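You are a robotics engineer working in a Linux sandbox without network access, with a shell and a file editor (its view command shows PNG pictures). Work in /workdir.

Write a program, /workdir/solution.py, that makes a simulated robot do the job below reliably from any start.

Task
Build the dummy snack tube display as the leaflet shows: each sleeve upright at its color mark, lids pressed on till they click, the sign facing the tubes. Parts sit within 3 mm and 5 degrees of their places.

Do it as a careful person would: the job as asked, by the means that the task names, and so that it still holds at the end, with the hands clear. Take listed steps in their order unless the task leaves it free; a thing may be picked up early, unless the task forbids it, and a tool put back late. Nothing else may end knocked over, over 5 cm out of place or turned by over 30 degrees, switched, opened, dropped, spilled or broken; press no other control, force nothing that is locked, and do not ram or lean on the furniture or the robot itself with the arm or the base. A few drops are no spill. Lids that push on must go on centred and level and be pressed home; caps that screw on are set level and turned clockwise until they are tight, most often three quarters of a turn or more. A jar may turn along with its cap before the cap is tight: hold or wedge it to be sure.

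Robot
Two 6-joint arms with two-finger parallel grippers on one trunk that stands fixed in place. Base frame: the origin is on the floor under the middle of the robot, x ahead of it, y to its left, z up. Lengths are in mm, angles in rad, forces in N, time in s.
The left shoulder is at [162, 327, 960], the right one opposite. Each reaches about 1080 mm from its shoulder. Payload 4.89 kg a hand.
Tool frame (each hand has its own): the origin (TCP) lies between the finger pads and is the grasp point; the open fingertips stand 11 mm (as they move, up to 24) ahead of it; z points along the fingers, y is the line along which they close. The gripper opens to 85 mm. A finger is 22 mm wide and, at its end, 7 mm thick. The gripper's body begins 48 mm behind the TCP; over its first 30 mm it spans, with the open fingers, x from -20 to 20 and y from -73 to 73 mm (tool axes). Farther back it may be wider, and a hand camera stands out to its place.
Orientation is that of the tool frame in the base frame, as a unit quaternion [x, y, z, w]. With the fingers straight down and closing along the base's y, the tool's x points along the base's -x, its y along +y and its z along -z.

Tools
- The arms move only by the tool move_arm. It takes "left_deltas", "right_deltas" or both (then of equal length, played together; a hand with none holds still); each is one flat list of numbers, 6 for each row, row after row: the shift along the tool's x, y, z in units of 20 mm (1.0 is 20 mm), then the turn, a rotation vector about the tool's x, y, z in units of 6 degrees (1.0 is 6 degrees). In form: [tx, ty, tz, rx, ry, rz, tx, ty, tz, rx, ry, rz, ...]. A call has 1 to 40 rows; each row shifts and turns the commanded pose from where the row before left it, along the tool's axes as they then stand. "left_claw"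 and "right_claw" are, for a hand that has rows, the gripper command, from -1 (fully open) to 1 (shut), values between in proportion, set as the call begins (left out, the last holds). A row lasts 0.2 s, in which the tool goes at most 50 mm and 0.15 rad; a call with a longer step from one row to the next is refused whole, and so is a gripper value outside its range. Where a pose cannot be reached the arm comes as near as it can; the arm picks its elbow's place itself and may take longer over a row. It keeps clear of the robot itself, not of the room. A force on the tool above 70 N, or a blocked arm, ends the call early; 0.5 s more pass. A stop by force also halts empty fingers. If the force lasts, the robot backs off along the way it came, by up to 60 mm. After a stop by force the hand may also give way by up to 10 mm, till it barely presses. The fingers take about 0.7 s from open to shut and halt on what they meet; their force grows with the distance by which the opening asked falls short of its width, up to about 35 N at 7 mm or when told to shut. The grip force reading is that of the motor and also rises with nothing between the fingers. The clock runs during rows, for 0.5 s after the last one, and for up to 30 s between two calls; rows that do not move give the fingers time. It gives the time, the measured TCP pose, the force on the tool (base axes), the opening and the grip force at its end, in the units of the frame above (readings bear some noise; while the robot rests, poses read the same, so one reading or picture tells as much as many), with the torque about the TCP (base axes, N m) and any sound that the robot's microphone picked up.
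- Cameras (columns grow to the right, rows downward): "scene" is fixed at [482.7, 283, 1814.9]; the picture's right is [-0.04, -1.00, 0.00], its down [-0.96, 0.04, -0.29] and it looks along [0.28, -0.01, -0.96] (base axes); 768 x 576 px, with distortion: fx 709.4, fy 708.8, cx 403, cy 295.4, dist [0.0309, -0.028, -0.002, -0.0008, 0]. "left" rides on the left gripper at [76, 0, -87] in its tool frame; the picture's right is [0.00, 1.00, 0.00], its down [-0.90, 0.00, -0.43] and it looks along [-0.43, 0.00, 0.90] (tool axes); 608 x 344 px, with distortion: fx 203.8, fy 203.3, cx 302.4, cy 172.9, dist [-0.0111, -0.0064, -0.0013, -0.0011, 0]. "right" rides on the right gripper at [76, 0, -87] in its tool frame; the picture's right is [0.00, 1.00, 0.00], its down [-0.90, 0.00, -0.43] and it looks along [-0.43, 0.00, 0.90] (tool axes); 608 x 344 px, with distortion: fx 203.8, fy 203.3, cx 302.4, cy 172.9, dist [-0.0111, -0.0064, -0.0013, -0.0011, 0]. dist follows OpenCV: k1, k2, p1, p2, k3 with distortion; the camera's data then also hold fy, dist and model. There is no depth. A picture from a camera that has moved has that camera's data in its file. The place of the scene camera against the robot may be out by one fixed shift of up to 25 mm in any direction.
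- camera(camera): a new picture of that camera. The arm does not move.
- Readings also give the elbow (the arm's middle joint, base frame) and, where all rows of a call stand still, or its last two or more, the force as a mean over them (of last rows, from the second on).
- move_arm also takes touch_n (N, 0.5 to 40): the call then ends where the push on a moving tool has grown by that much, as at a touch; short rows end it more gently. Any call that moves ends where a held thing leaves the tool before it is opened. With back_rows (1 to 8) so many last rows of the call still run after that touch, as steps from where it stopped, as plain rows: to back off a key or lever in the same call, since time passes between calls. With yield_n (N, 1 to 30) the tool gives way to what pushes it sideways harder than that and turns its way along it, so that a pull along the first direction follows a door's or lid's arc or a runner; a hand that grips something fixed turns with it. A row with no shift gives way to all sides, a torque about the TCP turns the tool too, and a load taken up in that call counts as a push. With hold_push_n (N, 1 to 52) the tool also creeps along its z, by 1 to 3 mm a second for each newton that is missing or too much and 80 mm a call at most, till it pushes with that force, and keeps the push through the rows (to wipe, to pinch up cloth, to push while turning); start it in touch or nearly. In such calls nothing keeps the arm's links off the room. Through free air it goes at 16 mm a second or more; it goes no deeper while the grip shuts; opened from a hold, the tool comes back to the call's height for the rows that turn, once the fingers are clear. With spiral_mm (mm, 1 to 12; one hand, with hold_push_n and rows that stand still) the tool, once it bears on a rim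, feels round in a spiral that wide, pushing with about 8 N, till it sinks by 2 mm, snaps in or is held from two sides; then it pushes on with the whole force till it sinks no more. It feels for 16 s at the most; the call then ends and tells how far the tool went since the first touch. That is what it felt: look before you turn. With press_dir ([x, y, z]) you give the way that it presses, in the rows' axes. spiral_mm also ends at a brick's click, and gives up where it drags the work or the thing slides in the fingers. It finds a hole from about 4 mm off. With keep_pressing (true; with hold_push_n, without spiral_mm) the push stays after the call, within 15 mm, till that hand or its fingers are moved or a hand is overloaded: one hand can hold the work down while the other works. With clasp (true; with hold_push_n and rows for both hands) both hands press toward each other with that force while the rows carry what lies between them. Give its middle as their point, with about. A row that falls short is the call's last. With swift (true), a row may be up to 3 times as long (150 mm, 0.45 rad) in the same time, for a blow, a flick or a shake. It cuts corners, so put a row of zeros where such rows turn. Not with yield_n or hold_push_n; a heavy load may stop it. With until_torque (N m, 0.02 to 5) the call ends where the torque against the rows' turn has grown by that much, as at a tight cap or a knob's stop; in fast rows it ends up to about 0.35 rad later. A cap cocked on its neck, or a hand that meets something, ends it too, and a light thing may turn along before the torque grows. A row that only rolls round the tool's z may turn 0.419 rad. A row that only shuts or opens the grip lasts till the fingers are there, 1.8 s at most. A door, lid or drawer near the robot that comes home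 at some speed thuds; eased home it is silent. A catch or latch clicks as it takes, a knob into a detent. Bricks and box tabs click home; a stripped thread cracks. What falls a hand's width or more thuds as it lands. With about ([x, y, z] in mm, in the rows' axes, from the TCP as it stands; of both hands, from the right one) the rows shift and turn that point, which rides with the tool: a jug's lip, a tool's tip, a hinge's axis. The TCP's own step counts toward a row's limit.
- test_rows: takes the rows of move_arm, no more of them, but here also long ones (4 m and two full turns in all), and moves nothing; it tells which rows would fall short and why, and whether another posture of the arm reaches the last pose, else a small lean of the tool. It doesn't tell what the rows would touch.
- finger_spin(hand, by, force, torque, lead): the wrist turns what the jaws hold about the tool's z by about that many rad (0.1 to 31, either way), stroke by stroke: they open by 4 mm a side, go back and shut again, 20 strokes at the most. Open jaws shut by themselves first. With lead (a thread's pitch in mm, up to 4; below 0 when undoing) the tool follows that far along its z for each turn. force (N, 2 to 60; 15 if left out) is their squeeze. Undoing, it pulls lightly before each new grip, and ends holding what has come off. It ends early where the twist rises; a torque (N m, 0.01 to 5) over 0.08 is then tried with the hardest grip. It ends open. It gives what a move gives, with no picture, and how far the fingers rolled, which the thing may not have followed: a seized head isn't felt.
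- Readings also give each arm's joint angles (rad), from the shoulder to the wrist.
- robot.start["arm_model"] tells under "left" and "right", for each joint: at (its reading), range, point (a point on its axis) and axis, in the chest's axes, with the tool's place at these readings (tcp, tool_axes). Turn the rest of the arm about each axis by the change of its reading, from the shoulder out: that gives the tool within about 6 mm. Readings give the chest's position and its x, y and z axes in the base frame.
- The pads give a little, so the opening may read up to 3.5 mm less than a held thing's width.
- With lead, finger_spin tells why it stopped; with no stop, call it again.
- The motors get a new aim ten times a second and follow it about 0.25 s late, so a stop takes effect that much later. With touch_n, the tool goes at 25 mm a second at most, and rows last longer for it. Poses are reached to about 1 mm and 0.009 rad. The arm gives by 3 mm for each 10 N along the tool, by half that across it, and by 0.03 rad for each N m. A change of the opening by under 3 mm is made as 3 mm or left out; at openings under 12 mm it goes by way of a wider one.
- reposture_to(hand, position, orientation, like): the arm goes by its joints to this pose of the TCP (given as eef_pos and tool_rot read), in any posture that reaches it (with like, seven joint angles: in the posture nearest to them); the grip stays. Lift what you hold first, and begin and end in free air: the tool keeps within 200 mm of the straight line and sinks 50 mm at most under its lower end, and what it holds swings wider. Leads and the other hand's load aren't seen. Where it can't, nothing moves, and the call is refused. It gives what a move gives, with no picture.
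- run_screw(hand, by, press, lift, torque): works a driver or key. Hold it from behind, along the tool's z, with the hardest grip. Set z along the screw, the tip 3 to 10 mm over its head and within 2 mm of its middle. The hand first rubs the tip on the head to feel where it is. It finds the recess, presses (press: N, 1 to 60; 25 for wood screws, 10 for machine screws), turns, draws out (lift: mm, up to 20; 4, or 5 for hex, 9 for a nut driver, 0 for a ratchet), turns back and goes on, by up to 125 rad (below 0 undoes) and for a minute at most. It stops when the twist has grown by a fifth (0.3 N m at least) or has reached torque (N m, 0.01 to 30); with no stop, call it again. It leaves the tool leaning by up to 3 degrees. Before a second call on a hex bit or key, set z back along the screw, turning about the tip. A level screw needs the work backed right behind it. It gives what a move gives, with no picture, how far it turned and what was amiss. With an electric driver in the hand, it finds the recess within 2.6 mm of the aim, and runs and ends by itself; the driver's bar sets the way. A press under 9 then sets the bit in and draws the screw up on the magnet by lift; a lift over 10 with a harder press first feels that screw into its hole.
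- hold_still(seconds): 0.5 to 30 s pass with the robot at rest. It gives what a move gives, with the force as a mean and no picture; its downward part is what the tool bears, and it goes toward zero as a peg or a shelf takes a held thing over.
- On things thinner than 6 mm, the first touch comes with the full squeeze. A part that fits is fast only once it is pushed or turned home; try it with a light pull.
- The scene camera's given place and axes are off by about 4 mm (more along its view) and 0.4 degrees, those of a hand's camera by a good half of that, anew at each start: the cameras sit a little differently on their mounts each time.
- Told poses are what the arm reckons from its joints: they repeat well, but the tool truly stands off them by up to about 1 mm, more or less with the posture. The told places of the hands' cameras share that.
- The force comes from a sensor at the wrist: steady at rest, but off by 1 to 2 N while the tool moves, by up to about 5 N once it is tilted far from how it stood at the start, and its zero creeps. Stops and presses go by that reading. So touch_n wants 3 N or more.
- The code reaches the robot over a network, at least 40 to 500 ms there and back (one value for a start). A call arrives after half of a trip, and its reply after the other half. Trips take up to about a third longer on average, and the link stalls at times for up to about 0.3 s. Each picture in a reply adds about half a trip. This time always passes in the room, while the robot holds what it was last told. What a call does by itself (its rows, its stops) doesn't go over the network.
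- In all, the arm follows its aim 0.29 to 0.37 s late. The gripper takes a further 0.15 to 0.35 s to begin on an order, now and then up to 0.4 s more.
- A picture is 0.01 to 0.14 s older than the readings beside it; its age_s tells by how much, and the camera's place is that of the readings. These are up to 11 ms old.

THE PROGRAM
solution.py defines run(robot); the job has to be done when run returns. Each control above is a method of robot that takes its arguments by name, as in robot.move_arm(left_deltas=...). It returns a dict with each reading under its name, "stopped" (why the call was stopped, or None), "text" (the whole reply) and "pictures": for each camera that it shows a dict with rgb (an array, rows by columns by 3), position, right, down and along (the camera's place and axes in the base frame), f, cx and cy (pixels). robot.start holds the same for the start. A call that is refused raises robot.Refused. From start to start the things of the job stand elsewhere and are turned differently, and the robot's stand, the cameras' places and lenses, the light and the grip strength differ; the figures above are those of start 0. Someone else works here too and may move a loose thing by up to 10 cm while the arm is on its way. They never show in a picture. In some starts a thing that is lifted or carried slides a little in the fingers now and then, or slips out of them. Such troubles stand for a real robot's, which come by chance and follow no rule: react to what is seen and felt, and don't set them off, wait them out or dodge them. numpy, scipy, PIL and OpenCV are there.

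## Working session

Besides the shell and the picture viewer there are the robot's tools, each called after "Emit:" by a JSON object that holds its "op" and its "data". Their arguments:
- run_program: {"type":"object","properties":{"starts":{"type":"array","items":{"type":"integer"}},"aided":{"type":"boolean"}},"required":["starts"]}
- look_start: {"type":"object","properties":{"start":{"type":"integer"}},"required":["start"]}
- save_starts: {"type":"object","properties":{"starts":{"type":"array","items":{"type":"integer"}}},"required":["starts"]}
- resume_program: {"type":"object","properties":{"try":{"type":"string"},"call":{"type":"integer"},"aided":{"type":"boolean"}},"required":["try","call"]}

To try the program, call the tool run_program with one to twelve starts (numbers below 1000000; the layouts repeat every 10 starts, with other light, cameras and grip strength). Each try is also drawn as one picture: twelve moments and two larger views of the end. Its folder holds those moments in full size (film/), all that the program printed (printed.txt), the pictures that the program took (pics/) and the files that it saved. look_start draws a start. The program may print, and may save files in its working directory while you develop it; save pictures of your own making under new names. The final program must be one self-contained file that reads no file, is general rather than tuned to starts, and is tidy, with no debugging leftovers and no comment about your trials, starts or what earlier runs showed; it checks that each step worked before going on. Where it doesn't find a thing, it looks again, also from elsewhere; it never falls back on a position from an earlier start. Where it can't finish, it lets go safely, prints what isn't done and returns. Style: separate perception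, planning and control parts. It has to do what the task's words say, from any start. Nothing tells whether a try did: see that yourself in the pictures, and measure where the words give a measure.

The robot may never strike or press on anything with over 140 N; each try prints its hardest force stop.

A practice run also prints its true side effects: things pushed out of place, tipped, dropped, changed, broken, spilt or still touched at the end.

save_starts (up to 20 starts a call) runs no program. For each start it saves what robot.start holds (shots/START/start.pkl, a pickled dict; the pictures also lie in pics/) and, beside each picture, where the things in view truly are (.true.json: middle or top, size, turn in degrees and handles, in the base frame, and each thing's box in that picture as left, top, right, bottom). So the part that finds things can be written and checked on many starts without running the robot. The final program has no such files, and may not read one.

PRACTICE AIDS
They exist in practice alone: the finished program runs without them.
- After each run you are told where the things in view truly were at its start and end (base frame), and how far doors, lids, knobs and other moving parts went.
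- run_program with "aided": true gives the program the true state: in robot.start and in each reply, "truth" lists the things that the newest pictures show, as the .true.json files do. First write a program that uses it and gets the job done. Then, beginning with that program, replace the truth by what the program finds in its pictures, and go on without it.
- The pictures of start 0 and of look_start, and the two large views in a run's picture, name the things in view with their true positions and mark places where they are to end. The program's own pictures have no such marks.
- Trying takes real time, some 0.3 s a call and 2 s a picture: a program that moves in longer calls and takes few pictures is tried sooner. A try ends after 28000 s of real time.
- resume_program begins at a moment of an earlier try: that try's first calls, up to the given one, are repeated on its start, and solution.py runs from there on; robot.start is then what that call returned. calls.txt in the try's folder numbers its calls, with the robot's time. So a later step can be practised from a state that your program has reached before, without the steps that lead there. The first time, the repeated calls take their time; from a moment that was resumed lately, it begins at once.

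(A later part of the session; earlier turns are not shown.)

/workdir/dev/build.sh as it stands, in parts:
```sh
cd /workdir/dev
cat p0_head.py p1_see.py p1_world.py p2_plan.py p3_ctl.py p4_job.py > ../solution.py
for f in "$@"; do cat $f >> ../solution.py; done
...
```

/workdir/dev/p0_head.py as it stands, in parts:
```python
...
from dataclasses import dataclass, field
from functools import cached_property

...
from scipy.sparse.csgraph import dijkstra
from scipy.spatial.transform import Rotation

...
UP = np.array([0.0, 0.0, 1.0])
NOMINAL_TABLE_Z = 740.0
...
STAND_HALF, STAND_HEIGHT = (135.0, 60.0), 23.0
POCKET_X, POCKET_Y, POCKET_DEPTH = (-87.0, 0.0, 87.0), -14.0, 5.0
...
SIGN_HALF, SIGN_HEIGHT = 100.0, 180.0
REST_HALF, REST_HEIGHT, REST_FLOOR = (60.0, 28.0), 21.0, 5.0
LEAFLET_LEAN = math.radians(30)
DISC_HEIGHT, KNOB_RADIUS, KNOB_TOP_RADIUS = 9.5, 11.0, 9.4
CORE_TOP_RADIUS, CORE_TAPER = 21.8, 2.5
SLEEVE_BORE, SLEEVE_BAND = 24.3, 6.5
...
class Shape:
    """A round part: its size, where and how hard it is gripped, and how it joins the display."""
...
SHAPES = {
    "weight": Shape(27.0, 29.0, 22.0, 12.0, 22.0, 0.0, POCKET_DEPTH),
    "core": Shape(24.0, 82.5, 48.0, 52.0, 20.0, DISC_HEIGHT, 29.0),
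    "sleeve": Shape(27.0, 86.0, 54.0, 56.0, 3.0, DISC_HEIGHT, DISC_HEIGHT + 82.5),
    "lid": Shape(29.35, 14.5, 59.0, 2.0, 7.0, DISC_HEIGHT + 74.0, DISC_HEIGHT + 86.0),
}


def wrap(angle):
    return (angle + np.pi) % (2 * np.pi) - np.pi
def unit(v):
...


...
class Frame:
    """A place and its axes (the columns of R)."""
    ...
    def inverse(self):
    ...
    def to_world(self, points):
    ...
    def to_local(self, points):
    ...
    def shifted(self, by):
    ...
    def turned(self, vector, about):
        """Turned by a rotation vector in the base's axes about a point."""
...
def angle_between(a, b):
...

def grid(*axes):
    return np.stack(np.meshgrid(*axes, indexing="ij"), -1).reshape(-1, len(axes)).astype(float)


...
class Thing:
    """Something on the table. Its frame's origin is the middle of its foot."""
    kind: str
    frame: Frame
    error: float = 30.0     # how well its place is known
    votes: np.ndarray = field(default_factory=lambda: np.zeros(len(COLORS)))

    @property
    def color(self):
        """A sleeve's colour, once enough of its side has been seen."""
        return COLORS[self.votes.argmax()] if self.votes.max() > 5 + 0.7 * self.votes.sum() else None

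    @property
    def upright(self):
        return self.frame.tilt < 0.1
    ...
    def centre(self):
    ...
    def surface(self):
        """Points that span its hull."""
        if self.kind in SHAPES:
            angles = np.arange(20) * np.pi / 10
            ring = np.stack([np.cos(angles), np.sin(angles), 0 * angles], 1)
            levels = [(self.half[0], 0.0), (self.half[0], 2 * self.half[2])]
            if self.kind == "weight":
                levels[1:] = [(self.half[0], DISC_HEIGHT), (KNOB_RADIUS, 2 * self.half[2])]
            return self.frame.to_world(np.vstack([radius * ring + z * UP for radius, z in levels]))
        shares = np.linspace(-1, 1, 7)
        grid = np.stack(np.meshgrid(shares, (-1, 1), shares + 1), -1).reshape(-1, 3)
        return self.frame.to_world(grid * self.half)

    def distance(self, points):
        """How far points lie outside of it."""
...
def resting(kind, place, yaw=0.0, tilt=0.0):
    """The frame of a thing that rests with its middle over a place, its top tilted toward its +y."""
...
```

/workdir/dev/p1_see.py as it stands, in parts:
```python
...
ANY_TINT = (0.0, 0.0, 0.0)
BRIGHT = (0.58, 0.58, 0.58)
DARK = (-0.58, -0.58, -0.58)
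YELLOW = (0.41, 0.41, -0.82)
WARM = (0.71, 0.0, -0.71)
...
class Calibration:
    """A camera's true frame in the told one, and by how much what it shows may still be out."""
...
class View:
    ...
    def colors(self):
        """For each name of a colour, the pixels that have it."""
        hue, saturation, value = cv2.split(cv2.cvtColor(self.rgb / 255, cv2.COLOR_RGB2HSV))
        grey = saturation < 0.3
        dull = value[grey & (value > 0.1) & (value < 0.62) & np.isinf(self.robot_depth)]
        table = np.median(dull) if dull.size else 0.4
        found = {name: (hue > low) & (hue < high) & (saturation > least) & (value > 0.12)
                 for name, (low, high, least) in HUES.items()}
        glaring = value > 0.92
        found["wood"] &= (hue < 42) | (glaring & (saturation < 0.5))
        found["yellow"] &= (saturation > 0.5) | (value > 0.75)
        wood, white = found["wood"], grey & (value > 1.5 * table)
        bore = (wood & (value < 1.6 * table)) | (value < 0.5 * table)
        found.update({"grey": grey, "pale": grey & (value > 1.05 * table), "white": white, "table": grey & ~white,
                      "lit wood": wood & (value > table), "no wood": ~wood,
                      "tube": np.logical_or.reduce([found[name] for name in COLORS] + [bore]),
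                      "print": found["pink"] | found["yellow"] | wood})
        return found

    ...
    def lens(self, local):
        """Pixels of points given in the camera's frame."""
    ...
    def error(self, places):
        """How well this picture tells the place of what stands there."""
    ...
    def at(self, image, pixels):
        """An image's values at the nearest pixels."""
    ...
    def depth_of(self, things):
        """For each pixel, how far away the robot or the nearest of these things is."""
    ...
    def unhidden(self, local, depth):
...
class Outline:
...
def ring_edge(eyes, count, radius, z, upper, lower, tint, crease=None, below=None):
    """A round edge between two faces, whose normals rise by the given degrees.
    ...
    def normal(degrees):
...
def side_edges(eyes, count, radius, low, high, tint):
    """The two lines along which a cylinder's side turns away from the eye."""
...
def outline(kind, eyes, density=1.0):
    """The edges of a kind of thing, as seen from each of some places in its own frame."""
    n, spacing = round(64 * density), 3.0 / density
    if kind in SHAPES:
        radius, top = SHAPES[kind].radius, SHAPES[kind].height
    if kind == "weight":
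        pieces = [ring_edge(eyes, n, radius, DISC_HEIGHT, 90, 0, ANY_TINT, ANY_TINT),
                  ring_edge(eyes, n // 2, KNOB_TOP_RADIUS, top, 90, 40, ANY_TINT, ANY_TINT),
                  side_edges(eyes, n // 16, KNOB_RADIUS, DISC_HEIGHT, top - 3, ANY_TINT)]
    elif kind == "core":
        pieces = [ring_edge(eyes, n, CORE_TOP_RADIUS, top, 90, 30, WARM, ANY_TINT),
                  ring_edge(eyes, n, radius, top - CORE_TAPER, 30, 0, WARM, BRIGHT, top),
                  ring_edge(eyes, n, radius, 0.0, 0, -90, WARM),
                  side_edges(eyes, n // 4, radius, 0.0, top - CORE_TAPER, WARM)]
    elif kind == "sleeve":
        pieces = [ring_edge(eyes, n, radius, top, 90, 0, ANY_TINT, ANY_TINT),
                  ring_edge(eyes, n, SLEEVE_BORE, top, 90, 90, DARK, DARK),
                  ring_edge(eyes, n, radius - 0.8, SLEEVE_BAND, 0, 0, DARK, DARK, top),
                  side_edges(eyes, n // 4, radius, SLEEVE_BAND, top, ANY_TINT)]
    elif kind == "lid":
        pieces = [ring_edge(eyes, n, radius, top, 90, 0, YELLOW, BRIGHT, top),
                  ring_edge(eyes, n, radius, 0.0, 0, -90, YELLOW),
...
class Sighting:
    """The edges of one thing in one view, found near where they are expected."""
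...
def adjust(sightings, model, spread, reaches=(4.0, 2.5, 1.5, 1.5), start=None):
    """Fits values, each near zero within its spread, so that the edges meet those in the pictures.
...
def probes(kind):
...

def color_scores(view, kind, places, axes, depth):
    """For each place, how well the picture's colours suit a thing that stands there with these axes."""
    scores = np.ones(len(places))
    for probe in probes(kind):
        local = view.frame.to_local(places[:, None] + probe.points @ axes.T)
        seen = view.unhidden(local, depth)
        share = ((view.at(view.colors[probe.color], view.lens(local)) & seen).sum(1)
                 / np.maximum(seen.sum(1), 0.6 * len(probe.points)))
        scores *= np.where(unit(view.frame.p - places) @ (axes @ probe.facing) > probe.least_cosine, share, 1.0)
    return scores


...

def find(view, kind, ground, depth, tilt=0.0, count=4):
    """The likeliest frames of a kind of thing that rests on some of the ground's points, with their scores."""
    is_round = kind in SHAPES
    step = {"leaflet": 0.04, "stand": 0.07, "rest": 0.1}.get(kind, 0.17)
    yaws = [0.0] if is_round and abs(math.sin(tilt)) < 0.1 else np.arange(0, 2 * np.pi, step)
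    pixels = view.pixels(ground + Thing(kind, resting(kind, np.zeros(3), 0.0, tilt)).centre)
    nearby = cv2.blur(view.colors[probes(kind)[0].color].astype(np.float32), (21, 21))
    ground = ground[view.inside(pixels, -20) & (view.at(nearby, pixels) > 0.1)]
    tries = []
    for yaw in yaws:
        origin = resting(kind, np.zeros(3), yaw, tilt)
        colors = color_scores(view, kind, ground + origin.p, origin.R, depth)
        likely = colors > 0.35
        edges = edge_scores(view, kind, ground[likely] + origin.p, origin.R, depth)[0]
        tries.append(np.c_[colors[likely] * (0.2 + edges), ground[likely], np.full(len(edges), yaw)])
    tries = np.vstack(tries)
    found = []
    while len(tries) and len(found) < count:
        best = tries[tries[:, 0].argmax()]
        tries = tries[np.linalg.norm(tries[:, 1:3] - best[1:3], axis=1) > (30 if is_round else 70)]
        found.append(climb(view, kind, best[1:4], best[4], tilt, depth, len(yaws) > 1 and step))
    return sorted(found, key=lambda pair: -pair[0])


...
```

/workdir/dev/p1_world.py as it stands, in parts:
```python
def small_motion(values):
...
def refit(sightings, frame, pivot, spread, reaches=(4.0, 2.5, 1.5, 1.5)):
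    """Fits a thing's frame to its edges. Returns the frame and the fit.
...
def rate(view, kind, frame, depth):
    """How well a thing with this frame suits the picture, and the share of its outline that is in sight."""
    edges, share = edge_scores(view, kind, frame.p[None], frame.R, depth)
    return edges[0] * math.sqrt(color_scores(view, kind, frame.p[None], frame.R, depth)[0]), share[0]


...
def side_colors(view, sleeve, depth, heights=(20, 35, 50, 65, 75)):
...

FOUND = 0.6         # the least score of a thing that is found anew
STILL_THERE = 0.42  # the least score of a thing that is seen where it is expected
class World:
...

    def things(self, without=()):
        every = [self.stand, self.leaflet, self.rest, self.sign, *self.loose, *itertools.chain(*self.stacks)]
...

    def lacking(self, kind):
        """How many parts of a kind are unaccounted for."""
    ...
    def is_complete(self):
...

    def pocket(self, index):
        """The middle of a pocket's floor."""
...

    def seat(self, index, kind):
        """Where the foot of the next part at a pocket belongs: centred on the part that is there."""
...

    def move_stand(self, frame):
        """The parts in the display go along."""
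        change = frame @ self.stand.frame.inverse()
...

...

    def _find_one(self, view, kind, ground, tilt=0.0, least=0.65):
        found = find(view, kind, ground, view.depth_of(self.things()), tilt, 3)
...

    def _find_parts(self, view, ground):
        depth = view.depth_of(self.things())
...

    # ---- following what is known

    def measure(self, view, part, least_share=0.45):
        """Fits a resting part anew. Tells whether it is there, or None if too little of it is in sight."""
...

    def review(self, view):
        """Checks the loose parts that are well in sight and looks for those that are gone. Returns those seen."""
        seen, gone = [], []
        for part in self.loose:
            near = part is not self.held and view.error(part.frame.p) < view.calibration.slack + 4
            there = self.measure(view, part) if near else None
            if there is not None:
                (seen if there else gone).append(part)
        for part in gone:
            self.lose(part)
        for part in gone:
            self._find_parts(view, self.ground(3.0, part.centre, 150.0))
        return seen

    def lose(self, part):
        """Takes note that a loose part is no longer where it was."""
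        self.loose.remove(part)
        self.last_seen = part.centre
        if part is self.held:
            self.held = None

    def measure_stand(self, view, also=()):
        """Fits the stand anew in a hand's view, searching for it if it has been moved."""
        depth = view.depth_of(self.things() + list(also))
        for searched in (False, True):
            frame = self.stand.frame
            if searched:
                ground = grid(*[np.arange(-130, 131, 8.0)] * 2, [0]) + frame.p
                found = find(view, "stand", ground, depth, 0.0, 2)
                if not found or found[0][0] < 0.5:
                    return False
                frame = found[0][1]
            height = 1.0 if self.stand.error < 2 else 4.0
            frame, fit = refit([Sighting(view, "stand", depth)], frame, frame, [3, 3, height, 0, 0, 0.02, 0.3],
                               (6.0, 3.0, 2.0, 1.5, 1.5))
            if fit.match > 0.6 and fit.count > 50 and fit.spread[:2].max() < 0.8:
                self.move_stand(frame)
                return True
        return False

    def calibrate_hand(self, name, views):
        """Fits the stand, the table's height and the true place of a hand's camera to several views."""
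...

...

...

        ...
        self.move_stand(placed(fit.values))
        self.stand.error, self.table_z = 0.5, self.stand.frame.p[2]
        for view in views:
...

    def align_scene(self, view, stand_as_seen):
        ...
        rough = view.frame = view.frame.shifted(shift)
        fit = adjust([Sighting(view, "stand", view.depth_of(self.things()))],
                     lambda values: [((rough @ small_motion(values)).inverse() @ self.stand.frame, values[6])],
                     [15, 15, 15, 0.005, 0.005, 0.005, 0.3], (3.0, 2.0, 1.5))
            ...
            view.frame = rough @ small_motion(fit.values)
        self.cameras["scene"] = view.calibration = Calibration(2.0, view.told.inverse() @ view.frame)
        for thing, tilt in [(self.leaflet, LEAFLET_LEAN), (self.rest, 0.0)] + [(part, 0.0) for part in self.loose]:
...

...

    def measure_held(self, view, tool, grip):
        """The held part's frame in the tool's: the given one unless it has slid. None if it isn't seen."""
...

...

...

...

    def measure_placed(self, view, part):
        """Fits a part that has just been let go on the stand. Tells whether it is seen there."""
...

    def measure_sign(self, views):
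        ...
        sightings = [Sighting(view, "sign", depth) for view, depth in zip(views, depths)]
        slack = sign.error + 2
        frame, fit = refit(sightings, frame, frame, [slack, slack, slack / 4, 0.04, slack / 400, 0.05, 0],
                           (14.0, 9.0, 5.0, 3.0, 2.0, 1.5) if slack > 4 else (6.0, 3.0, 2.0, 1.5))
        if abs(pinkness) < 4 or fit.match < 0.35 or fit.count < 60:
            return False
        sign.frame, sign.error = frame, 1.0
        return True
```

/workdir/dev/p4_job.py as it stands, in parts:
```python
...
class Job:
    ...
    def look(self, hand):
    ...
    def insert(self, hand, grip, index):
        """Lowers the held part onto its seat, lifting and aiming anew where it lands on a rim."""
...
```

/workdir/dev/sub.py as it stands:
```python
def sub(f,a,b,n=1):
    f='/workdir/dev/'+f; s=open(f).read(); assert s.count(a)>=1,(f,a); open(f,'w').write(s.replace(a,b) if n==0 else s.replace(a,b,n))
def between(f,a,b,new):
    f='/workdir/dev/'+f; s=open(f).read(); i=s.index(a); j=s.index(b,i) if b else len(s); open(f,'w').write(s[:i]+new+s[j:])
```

View /workdir/tmp/m.png

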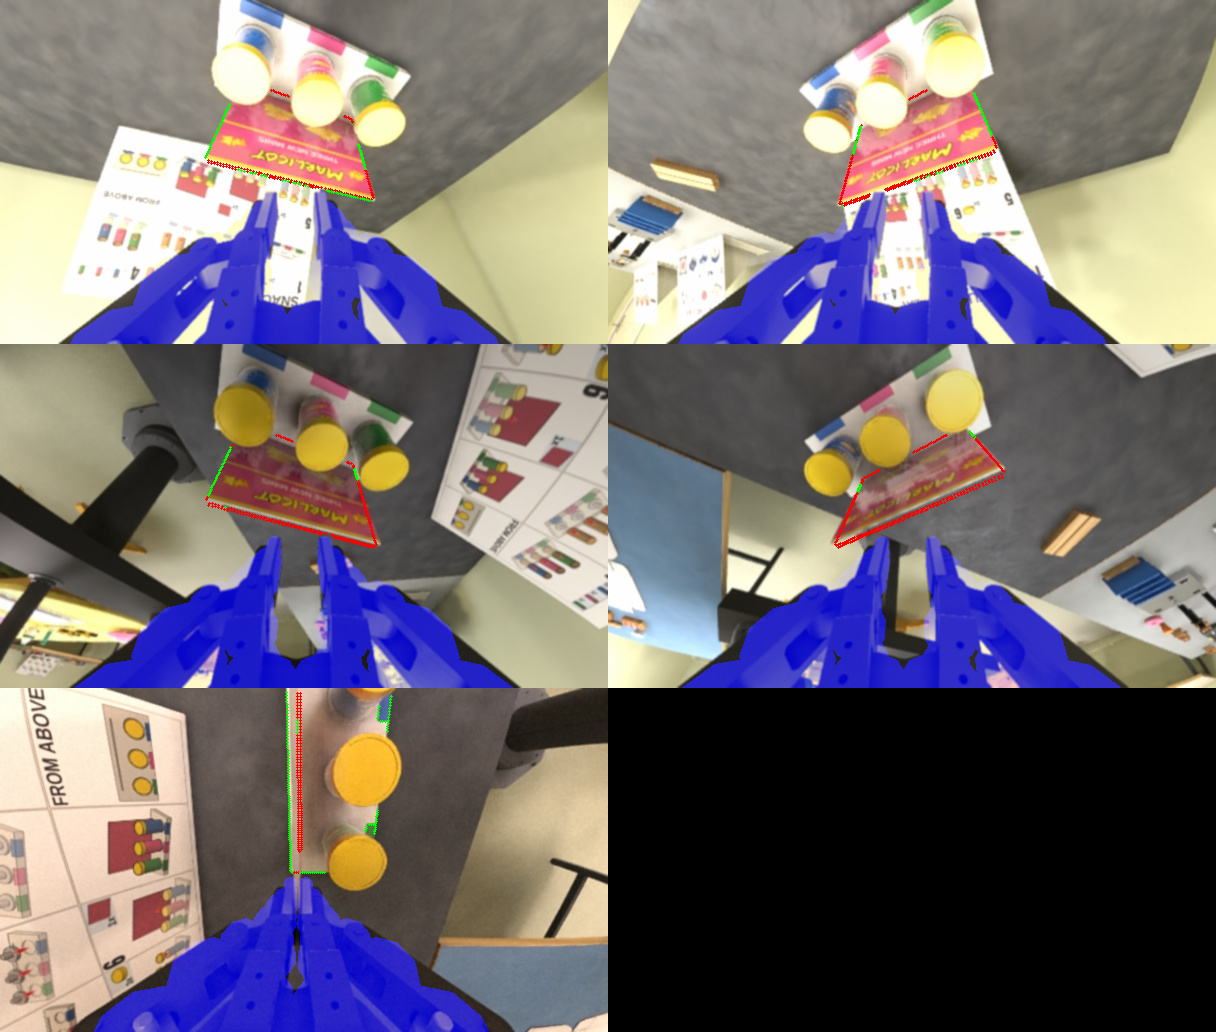

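```bash
cd /workdir/dev; mkdir -p old; cp p*.py old/; cat > /tmp/e.py <<'E'
import sys; sys.path.insert(0,'/workdir/dev')
from sub import *
# ---------------- model
sub('p0_head.py','from functools import cached_property','from functools import cached_property, partial')
sub('p0_head.py','from scipy.spatial.transform','from scipy.spatial.distance import cdist\nfrom scipy.spatial.transform')
sub('p0_head.py','CORE_TOP_RADIUS, CORE_TAPER = 21.8, 2.5','CORE_TOP_RADIUS, CORE_TAPER, CORE_BORE = 21.8, 2.5, 11.5')
sub('p0_head.py','''    "lid": Shape(29.35, 14.5, 59.0, 2.0, 7.0, DISC_HEIGHT + 74.0, DISC_HEIGHT + 86.0),
}
''','''    "lid": Shape(29.35, 14.5, 59.0, 2.0, 7.0, DISC_HEIGHT + 74.0, DISC_HEIGHT + 86.0),
}
DISC = Shape(27.0, DISC_HEIGHT, 54.0, -3.0, 20.0, 0.0, 0.0)      # by which an overturned weight is gripped
FALLEN_TILTS = {"weight": (2.27, np.pi), "core": (np.pi / 2,), "sleeve": (np.pi / 2,), "lid": ()}
''')
sub('p0_head.py','''def grid(*axes):''','''def upside_down(height):
    """The frame of a thing of this height, turned over in its place, in its own."""
    return Frame(height * UP, np.diag([1.0, -1.0, -1.0]))


def axes_along(directions):
    """Axes with these z and a level x."""
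    z = unit(directions)
    x = unit(np.cross(z, UP) + [1e-7, 0, 0])
    return np.stack([x, np.cross(z, x), z], -1)


def grid(*axes):''')
sub('p0_head.py','''    error: float = 30.0     # how well its place is known
''','''    error: float = 30.0     # how well its place is known
    sure: bool = True       # false while it may have been moved or have fallen
''')
sub('p0_head.py','''        grid = np.stack(np.meshgrid(shares, (-1, 1), shares + 1), -1).reshape(-1, 3)
        return self.frame.to_world(grid * self.half)''','''        return self.frame.to_world(grid(shares, (-1, 1), shares + 1) * self.half)''')
# ---------------- see
sub('p1_see.py','YELLOW = (0.41, 0.41, -0.82)','YELLOW = (0.55, 0.55, -0.63)')
sub('p1_see.py','''"no wood": ~wood,''','''"no wood": ~wood, "glare": grey & (value > 0.97),''')
sub('p1_see.py','''                  side_edges(eyes, n // 16, KNOB_RADIUS''','''                  ring_edge(eyes, n, radius, 0.0, -90, -90, ANY_TINT, ANY_TINT),
                  side_edges(eyes, n // 16, KNOB_RADIUS''')
sub('p1_see.py','''                  side_edges(eyes, n // 4, radius, 0.0, top - CORE_TAPER, WARM)]''','''                  ring_edge(eyes, n // 2, CORE_BORE, 0.0, -90, -90, BRIGHT, BRIGHT),
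                  side_edges(eyes, n // 4, radius, 0.0, top - CORE_TAPER, WARM)]''')
between('p1_see.py','def color_scores','def find(','''def color_scores(view, kind, places, axes, depth, glare=False):
    """For each place, how well the picture's colours suit a thing that stands there.

    The axes hold for all places, or there are some for each. With glare, washed-out pixels suit too.
    """
    scores = np.ones(len(places))
    for probe in probes(kind):
        local = view.frame.to_local(places[:, None] + probe.points @ np.swapaxes(axes, -1, -2))
        seen, pixels = view.unhidden(local, depth), view.lens(local)
        suits = view.at(view.colors[probe.color], pixels) | (glare and view.at(view.colors["glare"], pixels))
        share = (suits & seen).sum(1) / np.maximum(seen.sum(1), 0.6 * len(probe.points))
        facing = (unit(view.frame.p - places) * (axes @ probe.facing)).sum(-1) > probe.least_cosine
        scores *= np.where(facing, share, 1.0)
    return scores


def edge_scores(view, kind, places, axes, depth):
    """The same for the directions of the picture's edges. Also gives the share of the outline in sight."""
    scores, shares = [], []
    for some in np.array_split(np.arange(len(places)), len(places) // 1500 + 1):
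        own = axes if axes.ndim == 2 else axes[some]
        edges = outline(kind, ((view.frame.p - places[some])[:, None] @ own)[:, 0], 0.4)
        to_camera = np.swapaxes(own, -1, -2) @ view.frame.R
        local = view.frame.to_local(places[some])[:, None] + edges.points @ to_camera
        pixels = view.lens(local)
        x, y = np.moveaxis(unit(view.lens(local + 0.3 * edges.tangents @ to_camera) - pixels), -1, 0)
        seen = edges.in_sight & view.unhidden(local, depth)
        grain = view.at(view.grain, pixels)
        agreement = ((y * y - x * x) * grain[..., 0] - 2 * x * y * grain[..., 1]) * seen
        count = np.maximum(edges.in_sight.sum(1), 1)
        scores.append(agreement.sum(1) / np.maximum(seen.sum(1), 0.6 * count))
        shares.append(seen.sum(1) / count)
    return np.concatenate(scores), np.concatenate(shares)


''')
open('/workdir/dev/p1_see.py','a').write('''

def swarm(views, depths, kind, centres, directions):
    """Breeds guesses at a round part's middle and axis toward what suits several views. Returns its best frame."""
    random, half = np.random.default_rng(0), SHAPES[kind].height / 2
    for scatter in (9.0, 7.0, 5.0, 4.0, 3.0, 2.0, 1.5, 1.0, 0.0):
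        axes = axes_along(directions)
        places = centres - half * axes[..., 2]
        colors = sum(color_scores(view, kind, places, axes, depth) for view, depth in zip(views, depths))
        likely = np.argsort(-colors)[:700]
        edges = sum(edge_scores(view, kind, places[likely], axes[likely], depth)[0] for view, depth in zip(views, depths))
        best = likely[np.argsort(-colors[likely] * (0.25 + edges / len(views)))[:35]]
        parents = np.resize(best, 700)
        noise = random.normal(0, scatter, (700, 6)) * random.random((700, 1)) * (np.arange(700) >= len(best))[:, None]
        centres, directions = centres[parents] + noise[:, :3], axes[parents, :, 2] + noise[:, 3:] / 30
    return Frame(places[best[0]], axes[best[0]])
''')
# ---------------- world
sub('p1_world.py','''color_scores(view, kind, frame.p[None], frame.R, depth)[0]), share[0]''','''color_scores(view, kind, frame.p[None], frame.R, depth, glare=True)[0]), share[0]''')
between('p1_world.py','FOUND = 0.6','    def things(','''def band_evidence(view, sleeve, depth):
    """How many more points show the sleeve's colour at its top than at its foot, where the silver band is."""
    top = SHAPES["sleeve"].height
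    return side_colors(view, sleeve, depth, (top - 2.5, top - 4)).max() - side_colors(view, sleeve, depth, (2.5, 4)).max()


FOUND = 0.6         # the least score of a thing that is found anew
STILL_THERE = 0.42  # the least score of a thing that is seen where it is expected
PART_HEIGHT = 86.0  # no part stands taller on the table


class World:
    """What is known of the table, kept up to date from the pictures."""

    def __init__(self):
        self.table_z = NOMINAL_TABLE_Z
        self.cameras = {"scene": Calibration(30.0), "left": Calibration(2.5), "right": Calibration(2.5)}
        self.stand = self.leaflet = self.rest = self.sign = None
        self.stand_home = None          # the stand's frame as measured from many sides
        self.marks = None               # the colour at each pocket
        self.loose = []                 # the parts that are not yet in the display
        self.stacks = ([], [], [])      # the parts at each pocket, from the bottom up
        self.held = self.holder = self.grip = None      # a thing, the hand's name, its frame in the tool's
        self.last_seen = None           # the place of the thing that was last missed
        self.fell_from = 0.0            # the height of its top over the table
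        self.ruled_out = []             # (kind, place) of what looked like a part and was none
        self.trodden = []               # places on which things have stood: the table spans them

''')
sub('p1_world.py','''    def pocket(self, index):''','''    def headroom(self):
        """The height over the table below which there may be something that is not where it is thought to be."""
        if not (self.sign and self.sign.sure):
            return SIGN_HEIGHT + 40
        if self.is_complete() and all(part.sure for part in self.loose):
            return PART_HEIGHT + 18
        return max(PART_HEIGHT + STAND_HEIGHT, self.fell_from) + 15

    def open_pockets(self, kind):
        """Those at which a part of this kind comes next."""
        return [index for index, stack in enumerate(self.stacks) if len(stack) == list(SHAPES).index(kind)]

    def pocket(self, index):''')
between('p1_world.py','    def move_stand(','    def _find_one','''    def ground_under(self, thing):
        """The point of the table or the stand's top under a thing's middle."""
        place = np.r_[thing.centre[:2], self.table_z]
        return place + STAND_HEIGHT * UP * (self.stand.distance(place + UP) < 0)

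    def lies_flat(self, part):
        """Whether a part stands upright on the table or on the stand's top."""
        return part.frame.tilt < 0.01 and abs(part.frame.p[2] - self.ground_under(part)[2]) < 1.5

    def move_stand(self, frame):
        """The parts in the display go along."""
        change = frame @ self.stand.frame.inverse()
        for thing in [self.stand, *itertools.chain(*self.stacks)]:
            thing.frame = change @ thing.frame

    def take_up(self, thing, holder, grip):
        self.held, self.holder, self.grip = thing, holder, grip

    def let_go(self):
        """Takes note that the held thing is out of the fingers, and returns it."""
        thing = self.held
        self.held = self.holder = self.grip = None
        return thing

    def doubt(self, thing):
        """Takes note that a thing may have been moved, or have fallen from where it was."""
        thing.sure, self.last_seen = False, thing.centre
        self.fell_from = thing.surface()[:, 2].max() - self.table_z

    def stack(self, part, index):
        self.loose.remove(part)
        self.stacks[index].append(part)

    # ---- finding what is not known

    def survey(self, view, least=FOUND):
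        """Looks for all that is unaccounted for."""
        if self.stand is None:
            self.stand = self._find_one(view, "stand", self.ground(8.0))
            if self.stand is None:
                return
        if self.leaflet is None:
            self.leaflet = self._find_one(view, "leaflet", self.ground(12.0, within=600.0), LEAFLET_LEAN)
        if self.rest is None and self.sign is None:
            ground = self.ground(7.0)
            self.rest = self._find_one(view, "rest", ground[ground[:, 2] < self.table_z + 1], least=0.55)
            self.sign = self.rest and Thing("sign", self.rest.frame.shifted(REST_FLOOR * UP), self.rest.error)
        self._find_parts(view, least)

''')
between('p1_world.py','    def _find_parts','    # ---- following','''    def _find_parts(self, view, least):
        """Once the work has begun, parts may have fallen over, and what is found wants a closer look."""
        begun, depth, ground = self.marks is not None, view.depth_of(self.things()), self.ground(4.0)
        ground = ground[view.error(ground) < view.calibration.slack + 4.5]
        found = [(score, Thing(kind, frame, view.error(frame.p) + 1, not begun)) for kind in SHAPES if self.lacking(kind)
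                 for tilt in (0.0,) + begun * FALLEN_TILTS[kind]
                 for score, frame in find(view, kind, ground, depth, tilt, self.lacking(kind) + 4)]
        for score, part in sorted(found, key=lambda pair: -pair[0]):
            crowded = any(thing.distance(part.centre) < 6 for thing in self.things())
            ruled_out = any(kind == part.kind and np.linalg.norm(place - part.centre) < 40 for kind, place in self.ruled_out)
            if score > least and self.lacking(part.kind) and not crowded and not ruled_out:
                self.loose.append(part)
                self.measure(view, part)
                if not begun:
                    self.trodden.append(part.frame.p)

    def locate(self, part, views):
        """Finds how a doubted part lies, near where it was. If it is not there, it is unaccounted for."""
        kind, shape = part.kind, SHAPES[part.kind]
        stacked = [other for other in itertools.chain(*self.stacks) if other.kind != kind]
        depths = [view.depth_of(self.things([part, *stacked])) for view in views]
        tries = []
        for rough in self._rough_frames(part, views, depths):
            for frame in (rough, rough @ upside_down(shape.height))[:1 + (shape.height > 40)]:
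                guess = Thing(kind, frame, 1.0)
                guess.frame = refit([Sighting(view, kind, depth) for view, depth in zip(views, depths)], frame,
                                    Frame(guess.centre, frame.R), [3, 3, 3, 0.1, 0.1, 0, 0.3], (3.0, 2.0, 1.5, 1.5))[0]
                tries.append((self._credit(guess, views, depths), guess))
        score, guess = max(tries, key=lambda pair: pair[0])
        if score < STILL_THERE:
            self.loose.remove(part)
            self.ruled_out.append((kind, part.centre))
            return False
        part.frame, part.error, part.sure, part.votes = self._settled(guess), 1.0, True, guess.votes
        self.ruled_out.clear()
        for index in self.open_pockets(kind) if kind != "weight" and part.upright else ():
            belongs = kind != "sleeve" or part.color == self.marks[index]
            if belongs and np.linalg.norm(part.frame.p - self.seat(index, kind)) < 3.5:
                part.frame = Frame(np.r_[part.frame.p[:2], self.seat(index, kind)[2]])
                self.stack(part, index)
        return True

    def _rough_frames(self, part, views, depths):
        """Frames that suit the views: bred from ways to rest on the ground or a seat, and from any pose at all."""
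        kind, ground = part.kind, self.ground(4.0, part.centre, 135.0)
        groups = [[frame for view, depth in zip(views, depths) for _, frame in find(view, kind, ground, depth, tilt, 2)]
                  for tilt in (0.0,) + FALLEN_TILTS[kind]]
        groups += [[Frame(self.seat(index, kind)) for index in self.open_pockets(kind)]]
        for group in filter(None, groups):
            yield swarm(views, depths, kind, np.array([Thing(kind, frame).centre for frame in group]),
                        np.array([frame.R[:, 2] for frame in group]))
        random = np.random.default_rng(0)
        centres = np.r_[part.centre[:2], self.table_z] + random.uniform((-90, -90, 8), (90, 90, 160), (30000, 3))
        yield swarm(views, depths, kind, centres, random.normal(size=centres.shape))

    def _credit(self, guess, views, depths):
        """How well a guess at a part suits the views; nothing if it can't be so."""
        if guess.kind == "lid" and guess.frame.tilt > np.pi / 2:
            guess.frame = guess.frame @ upside_down(SHAPES["lid"].height)
        sunk = max(self.table_z - guess.surface()[:, 2].min(), -self.stand.distance(guess.surface()).min() - POCKET_DEPTH)
        if sunk > 3 or any(other.kind == guess.kind and other.sure and other.distance(guess.centre) < 3
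                           for other in self.things()):
            return 0.0
        scores = sorted(rate(view, guess.kind, guess.frame, depth)[0] for view, depth in zip(views, depths))
        score = np.average(scores, weights=np.minimum(np.arange(len(scores)) + 0.5, 1))
        if guess.kind == "sleeve":
            guess.votes = sum(side_colors(view, guess, depth) for view, depth in zip(views, depths))
            band = sum(band_evidence(view, guess, depth) for view, depth in zip(views, depths))
            return score + 0.15 * math.tanh(band / 30) if guess.color else 0.0
        return score

    def _settled(self, part):
        """A part's frame, set right on the ground if it all but rests there."""
        frame = Frame(part.frame.p, axes_along(part.frame.R[:, 2]))
        for tilt in (0.0, np.pi / 2, np.pi):
            rested = resting(part.kind, self.ground_under(part), frame.yaw, tilt)
            if abs(frame.tilt - tilt) < 0.07 and abs(Thing(part.kind, rested).centre[2] - part.centre[2]) < 2.5:
                return rested
        return frame

''')
between('p1_world.py','    def review(','    def calibrate_hand','''    def review(self, view):
        """Checks the loose parts that are well in sight, doubting those that are gone. Returns those seen."""
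        seen = []
        for part in self.loose:
            near = part is not self.held and part.sure and view.error(part.frame.p) < view.calibration.slack + 4
            there = self.measure(view, part) if near else None
            if there:
                seen.append(part)
            elif there is False:
                self.doubt(part)
        return seen

    def measure_stand(self, view, also=()):
        """Fits the stand anew in a hand's view, searching for it if it has been moved. Tells whether it is seen."""
        depth, home = view.depth_of(self.things() + list(also)), self.stand_home
        for searched in (False, True):
            frame = home or self.stand.frame
            if searched:
                found = find(view, "stand", grid(*[np.arange(-130, 131, 8.0)] * 2, [0]) + frame.p, depth, 0.0, 2)
                if not found or found[0][0] < 0.5:
                    return False
                frame = found[0][1]
            slack = [1.2, 1.2, 0.5, 0, 0, 0.005] if home and not searched else [3, 3, 1 if home else 4, 0, 0, 0.02]
            frame, fit = refit([Sighting(view, "stand", depth)], frame, frame, slack + [0.3], (6.0, 3.0, 2.0, 1.5, 1.5))
            if fit.match > 0.45 + 0.15 * searched and fit.count > 40:
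                self.move_stand(frame)
                if home and np.abs(self.stand.surface() - Thing("stand", home).surface()).max() > 3:
                    self.stand_home = frame
                return True
        return False

    def register(self, view, slack):
        """Corrects the place of a view's camera by the stand. Tells whether that is seen well enough."""
        rough, depth = view.frame, view.depth_of(self.things() + [self.held] * bool(self.held))
        fit = adjust([Sighting(view, "stand", depth)],
                     lambda values: [((rough @ small_motion(values)).inverse() @ self.stand.frame, values[6])],
                     [slack] * 3 + [0.005] * 3 + [0.3], (4.0, 3.0, 2.0, 1.5))
        if fit.match > 0.45:
            view.frame = rough @ small_motion(fit.values)
        return fit.match > 0.45

''')
sub('p1_world.py','''        self.stand.error, self.table_z = 0.5, self.stand.frame.p[2]''','''        self.stand_home, self.table_z = self.stand.frame, self.stand.frame.p[2]''')
between('p1_world.py','''        fit = adjust([Sighting(view, "stand", view.depth_of(self.things()))],
                     lambda values: [((rough''','''        self.cameras["scene"] =''','''        self.register(view, 15.0)
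''')
between('p1_world.py','    def measure_held','    def measure_placed','''    def measure_held(self, view, tool):
        """Sees whether the held thing has slid between the pads, and how. Tells whether it is seen."""
        kind, before = self.held.kind, tool @ self.grip
        depth = view.depth_of(self.things() if kind == "sign" else [])
        pads = tool @ Frame(np.array([0.0, 0.0, 8.0]))
        slack = [2, 0.3, 2, 0.004, 0.025, 0, 0.3] if kind in SHAPES else [3, 0.8, 3, 0.003, 0.025, 0.003, 0.3]

        def fitted(frame, reach):
            return refit([Sighting(view, kind, depth)], frame, pads, slack, (reach, 2.0, 1.5, 1.5))

        def merit(pair):
            return (pair[1].match - 0.2 * np.linalg.norm(pair[0].R - before.R)
                    - 0.004 * np.linalg.norm(pair[0].p - before.p))

        tries = [fitted(before, 3.0)]
        slides = grid(np.arange(-15, 16, 1.5), [0], np.arange(-9, 25, 1.5))
        for angle in np.radians(np.arange(-33, 34, 3 if kind in SHAPES else 1.5)) if tries[0][1].match < 0.55 else ():
            tipped = before.turned(angle * tool.R[:, 1], pads.p)
            places = tipped.p + slides @ tool.R.T
            tries.append(fitted(Frame(places[edge_scores(view, kind, places, tipped.R, depth)[0].argmax()], tipped.R), 2.5))
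        frame, fit = max(tries, key=merit)
        same = np.linalg.norm(before.to_local(frame.p) / [1.2, 1.2, 2.2]) < 1 and angle_between(frame, before) < 0.022
        if fit.match > 0.28 and not same:
            self.grip = tool.inverse() @ frame
        self.held.frame = tool @ self.grip
        return fit.match > 0.28

''')
between('p1_world.py','''        slack = sign.error + 2
''',None,'''        slack = sign.error + 2
        reaches = (12.0, 8.0, 5.0, 3.0, 2.0, 1.5) if slack > 4 else (4.0, 2.5, 1.5)
        tries = [refit(sightings, frame.turned(lean * frame.R[:, 0], frame.p), frame,
                       [slack, slack, slack / 4, 0.04, slack / 400, slack / 150, 0], reaches)
                 for lean in (0.0, 0.018, -0.018, 0.036, -0.036, 0.054, -0.054)]
        frame, fit = max(tries, key=lambda pair: pair[1].match)
        if abs(pinkness) < 4 or fit.match < 0.35 or fit.count < 60:
            return False
        sign.frame, sign.error, sign.sure = frame, 1.0, True
        return True

    def sign_errors(self):
        """How far the ends of the sign's foot are from their places at the most, and its middle across the slot."""
        ends, slot = np.array([[-SIGN_HALF, 0, 0], [SIGN_HALF, 0, 0]]), self.slot()
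        return np.abs(slot.to_local(self.sign.frame.to_world(ends)) - ends).max(), slot.to_local(self.sign.centre)[1]
''')
E
python3 /tmp/e.py; grep -n "SIGN_HEIGHT + 40\|SAFE_HEIGHT" p*.py
```

```text
p1_world.py:94:            return SIGN_HEIGHT + 40
p2_plan.py:119:SAFE_HEIGHT = 104.0  # over the table; no loose part stands this tall
p2_plan.py:259:        good = np.flatnonzero((spare > 12) & (gaps >= margin) & (heights.min(1) > SAFE_HEIGHT))
p2_plan.py:314:    rise = table_z + SAFE_HEIGHT + 24 - pick.p[2]
p4_job.py:108:        floor = SAFE_HEIGHT if self.world.sign else SIGN_HEIGHT + 40
```

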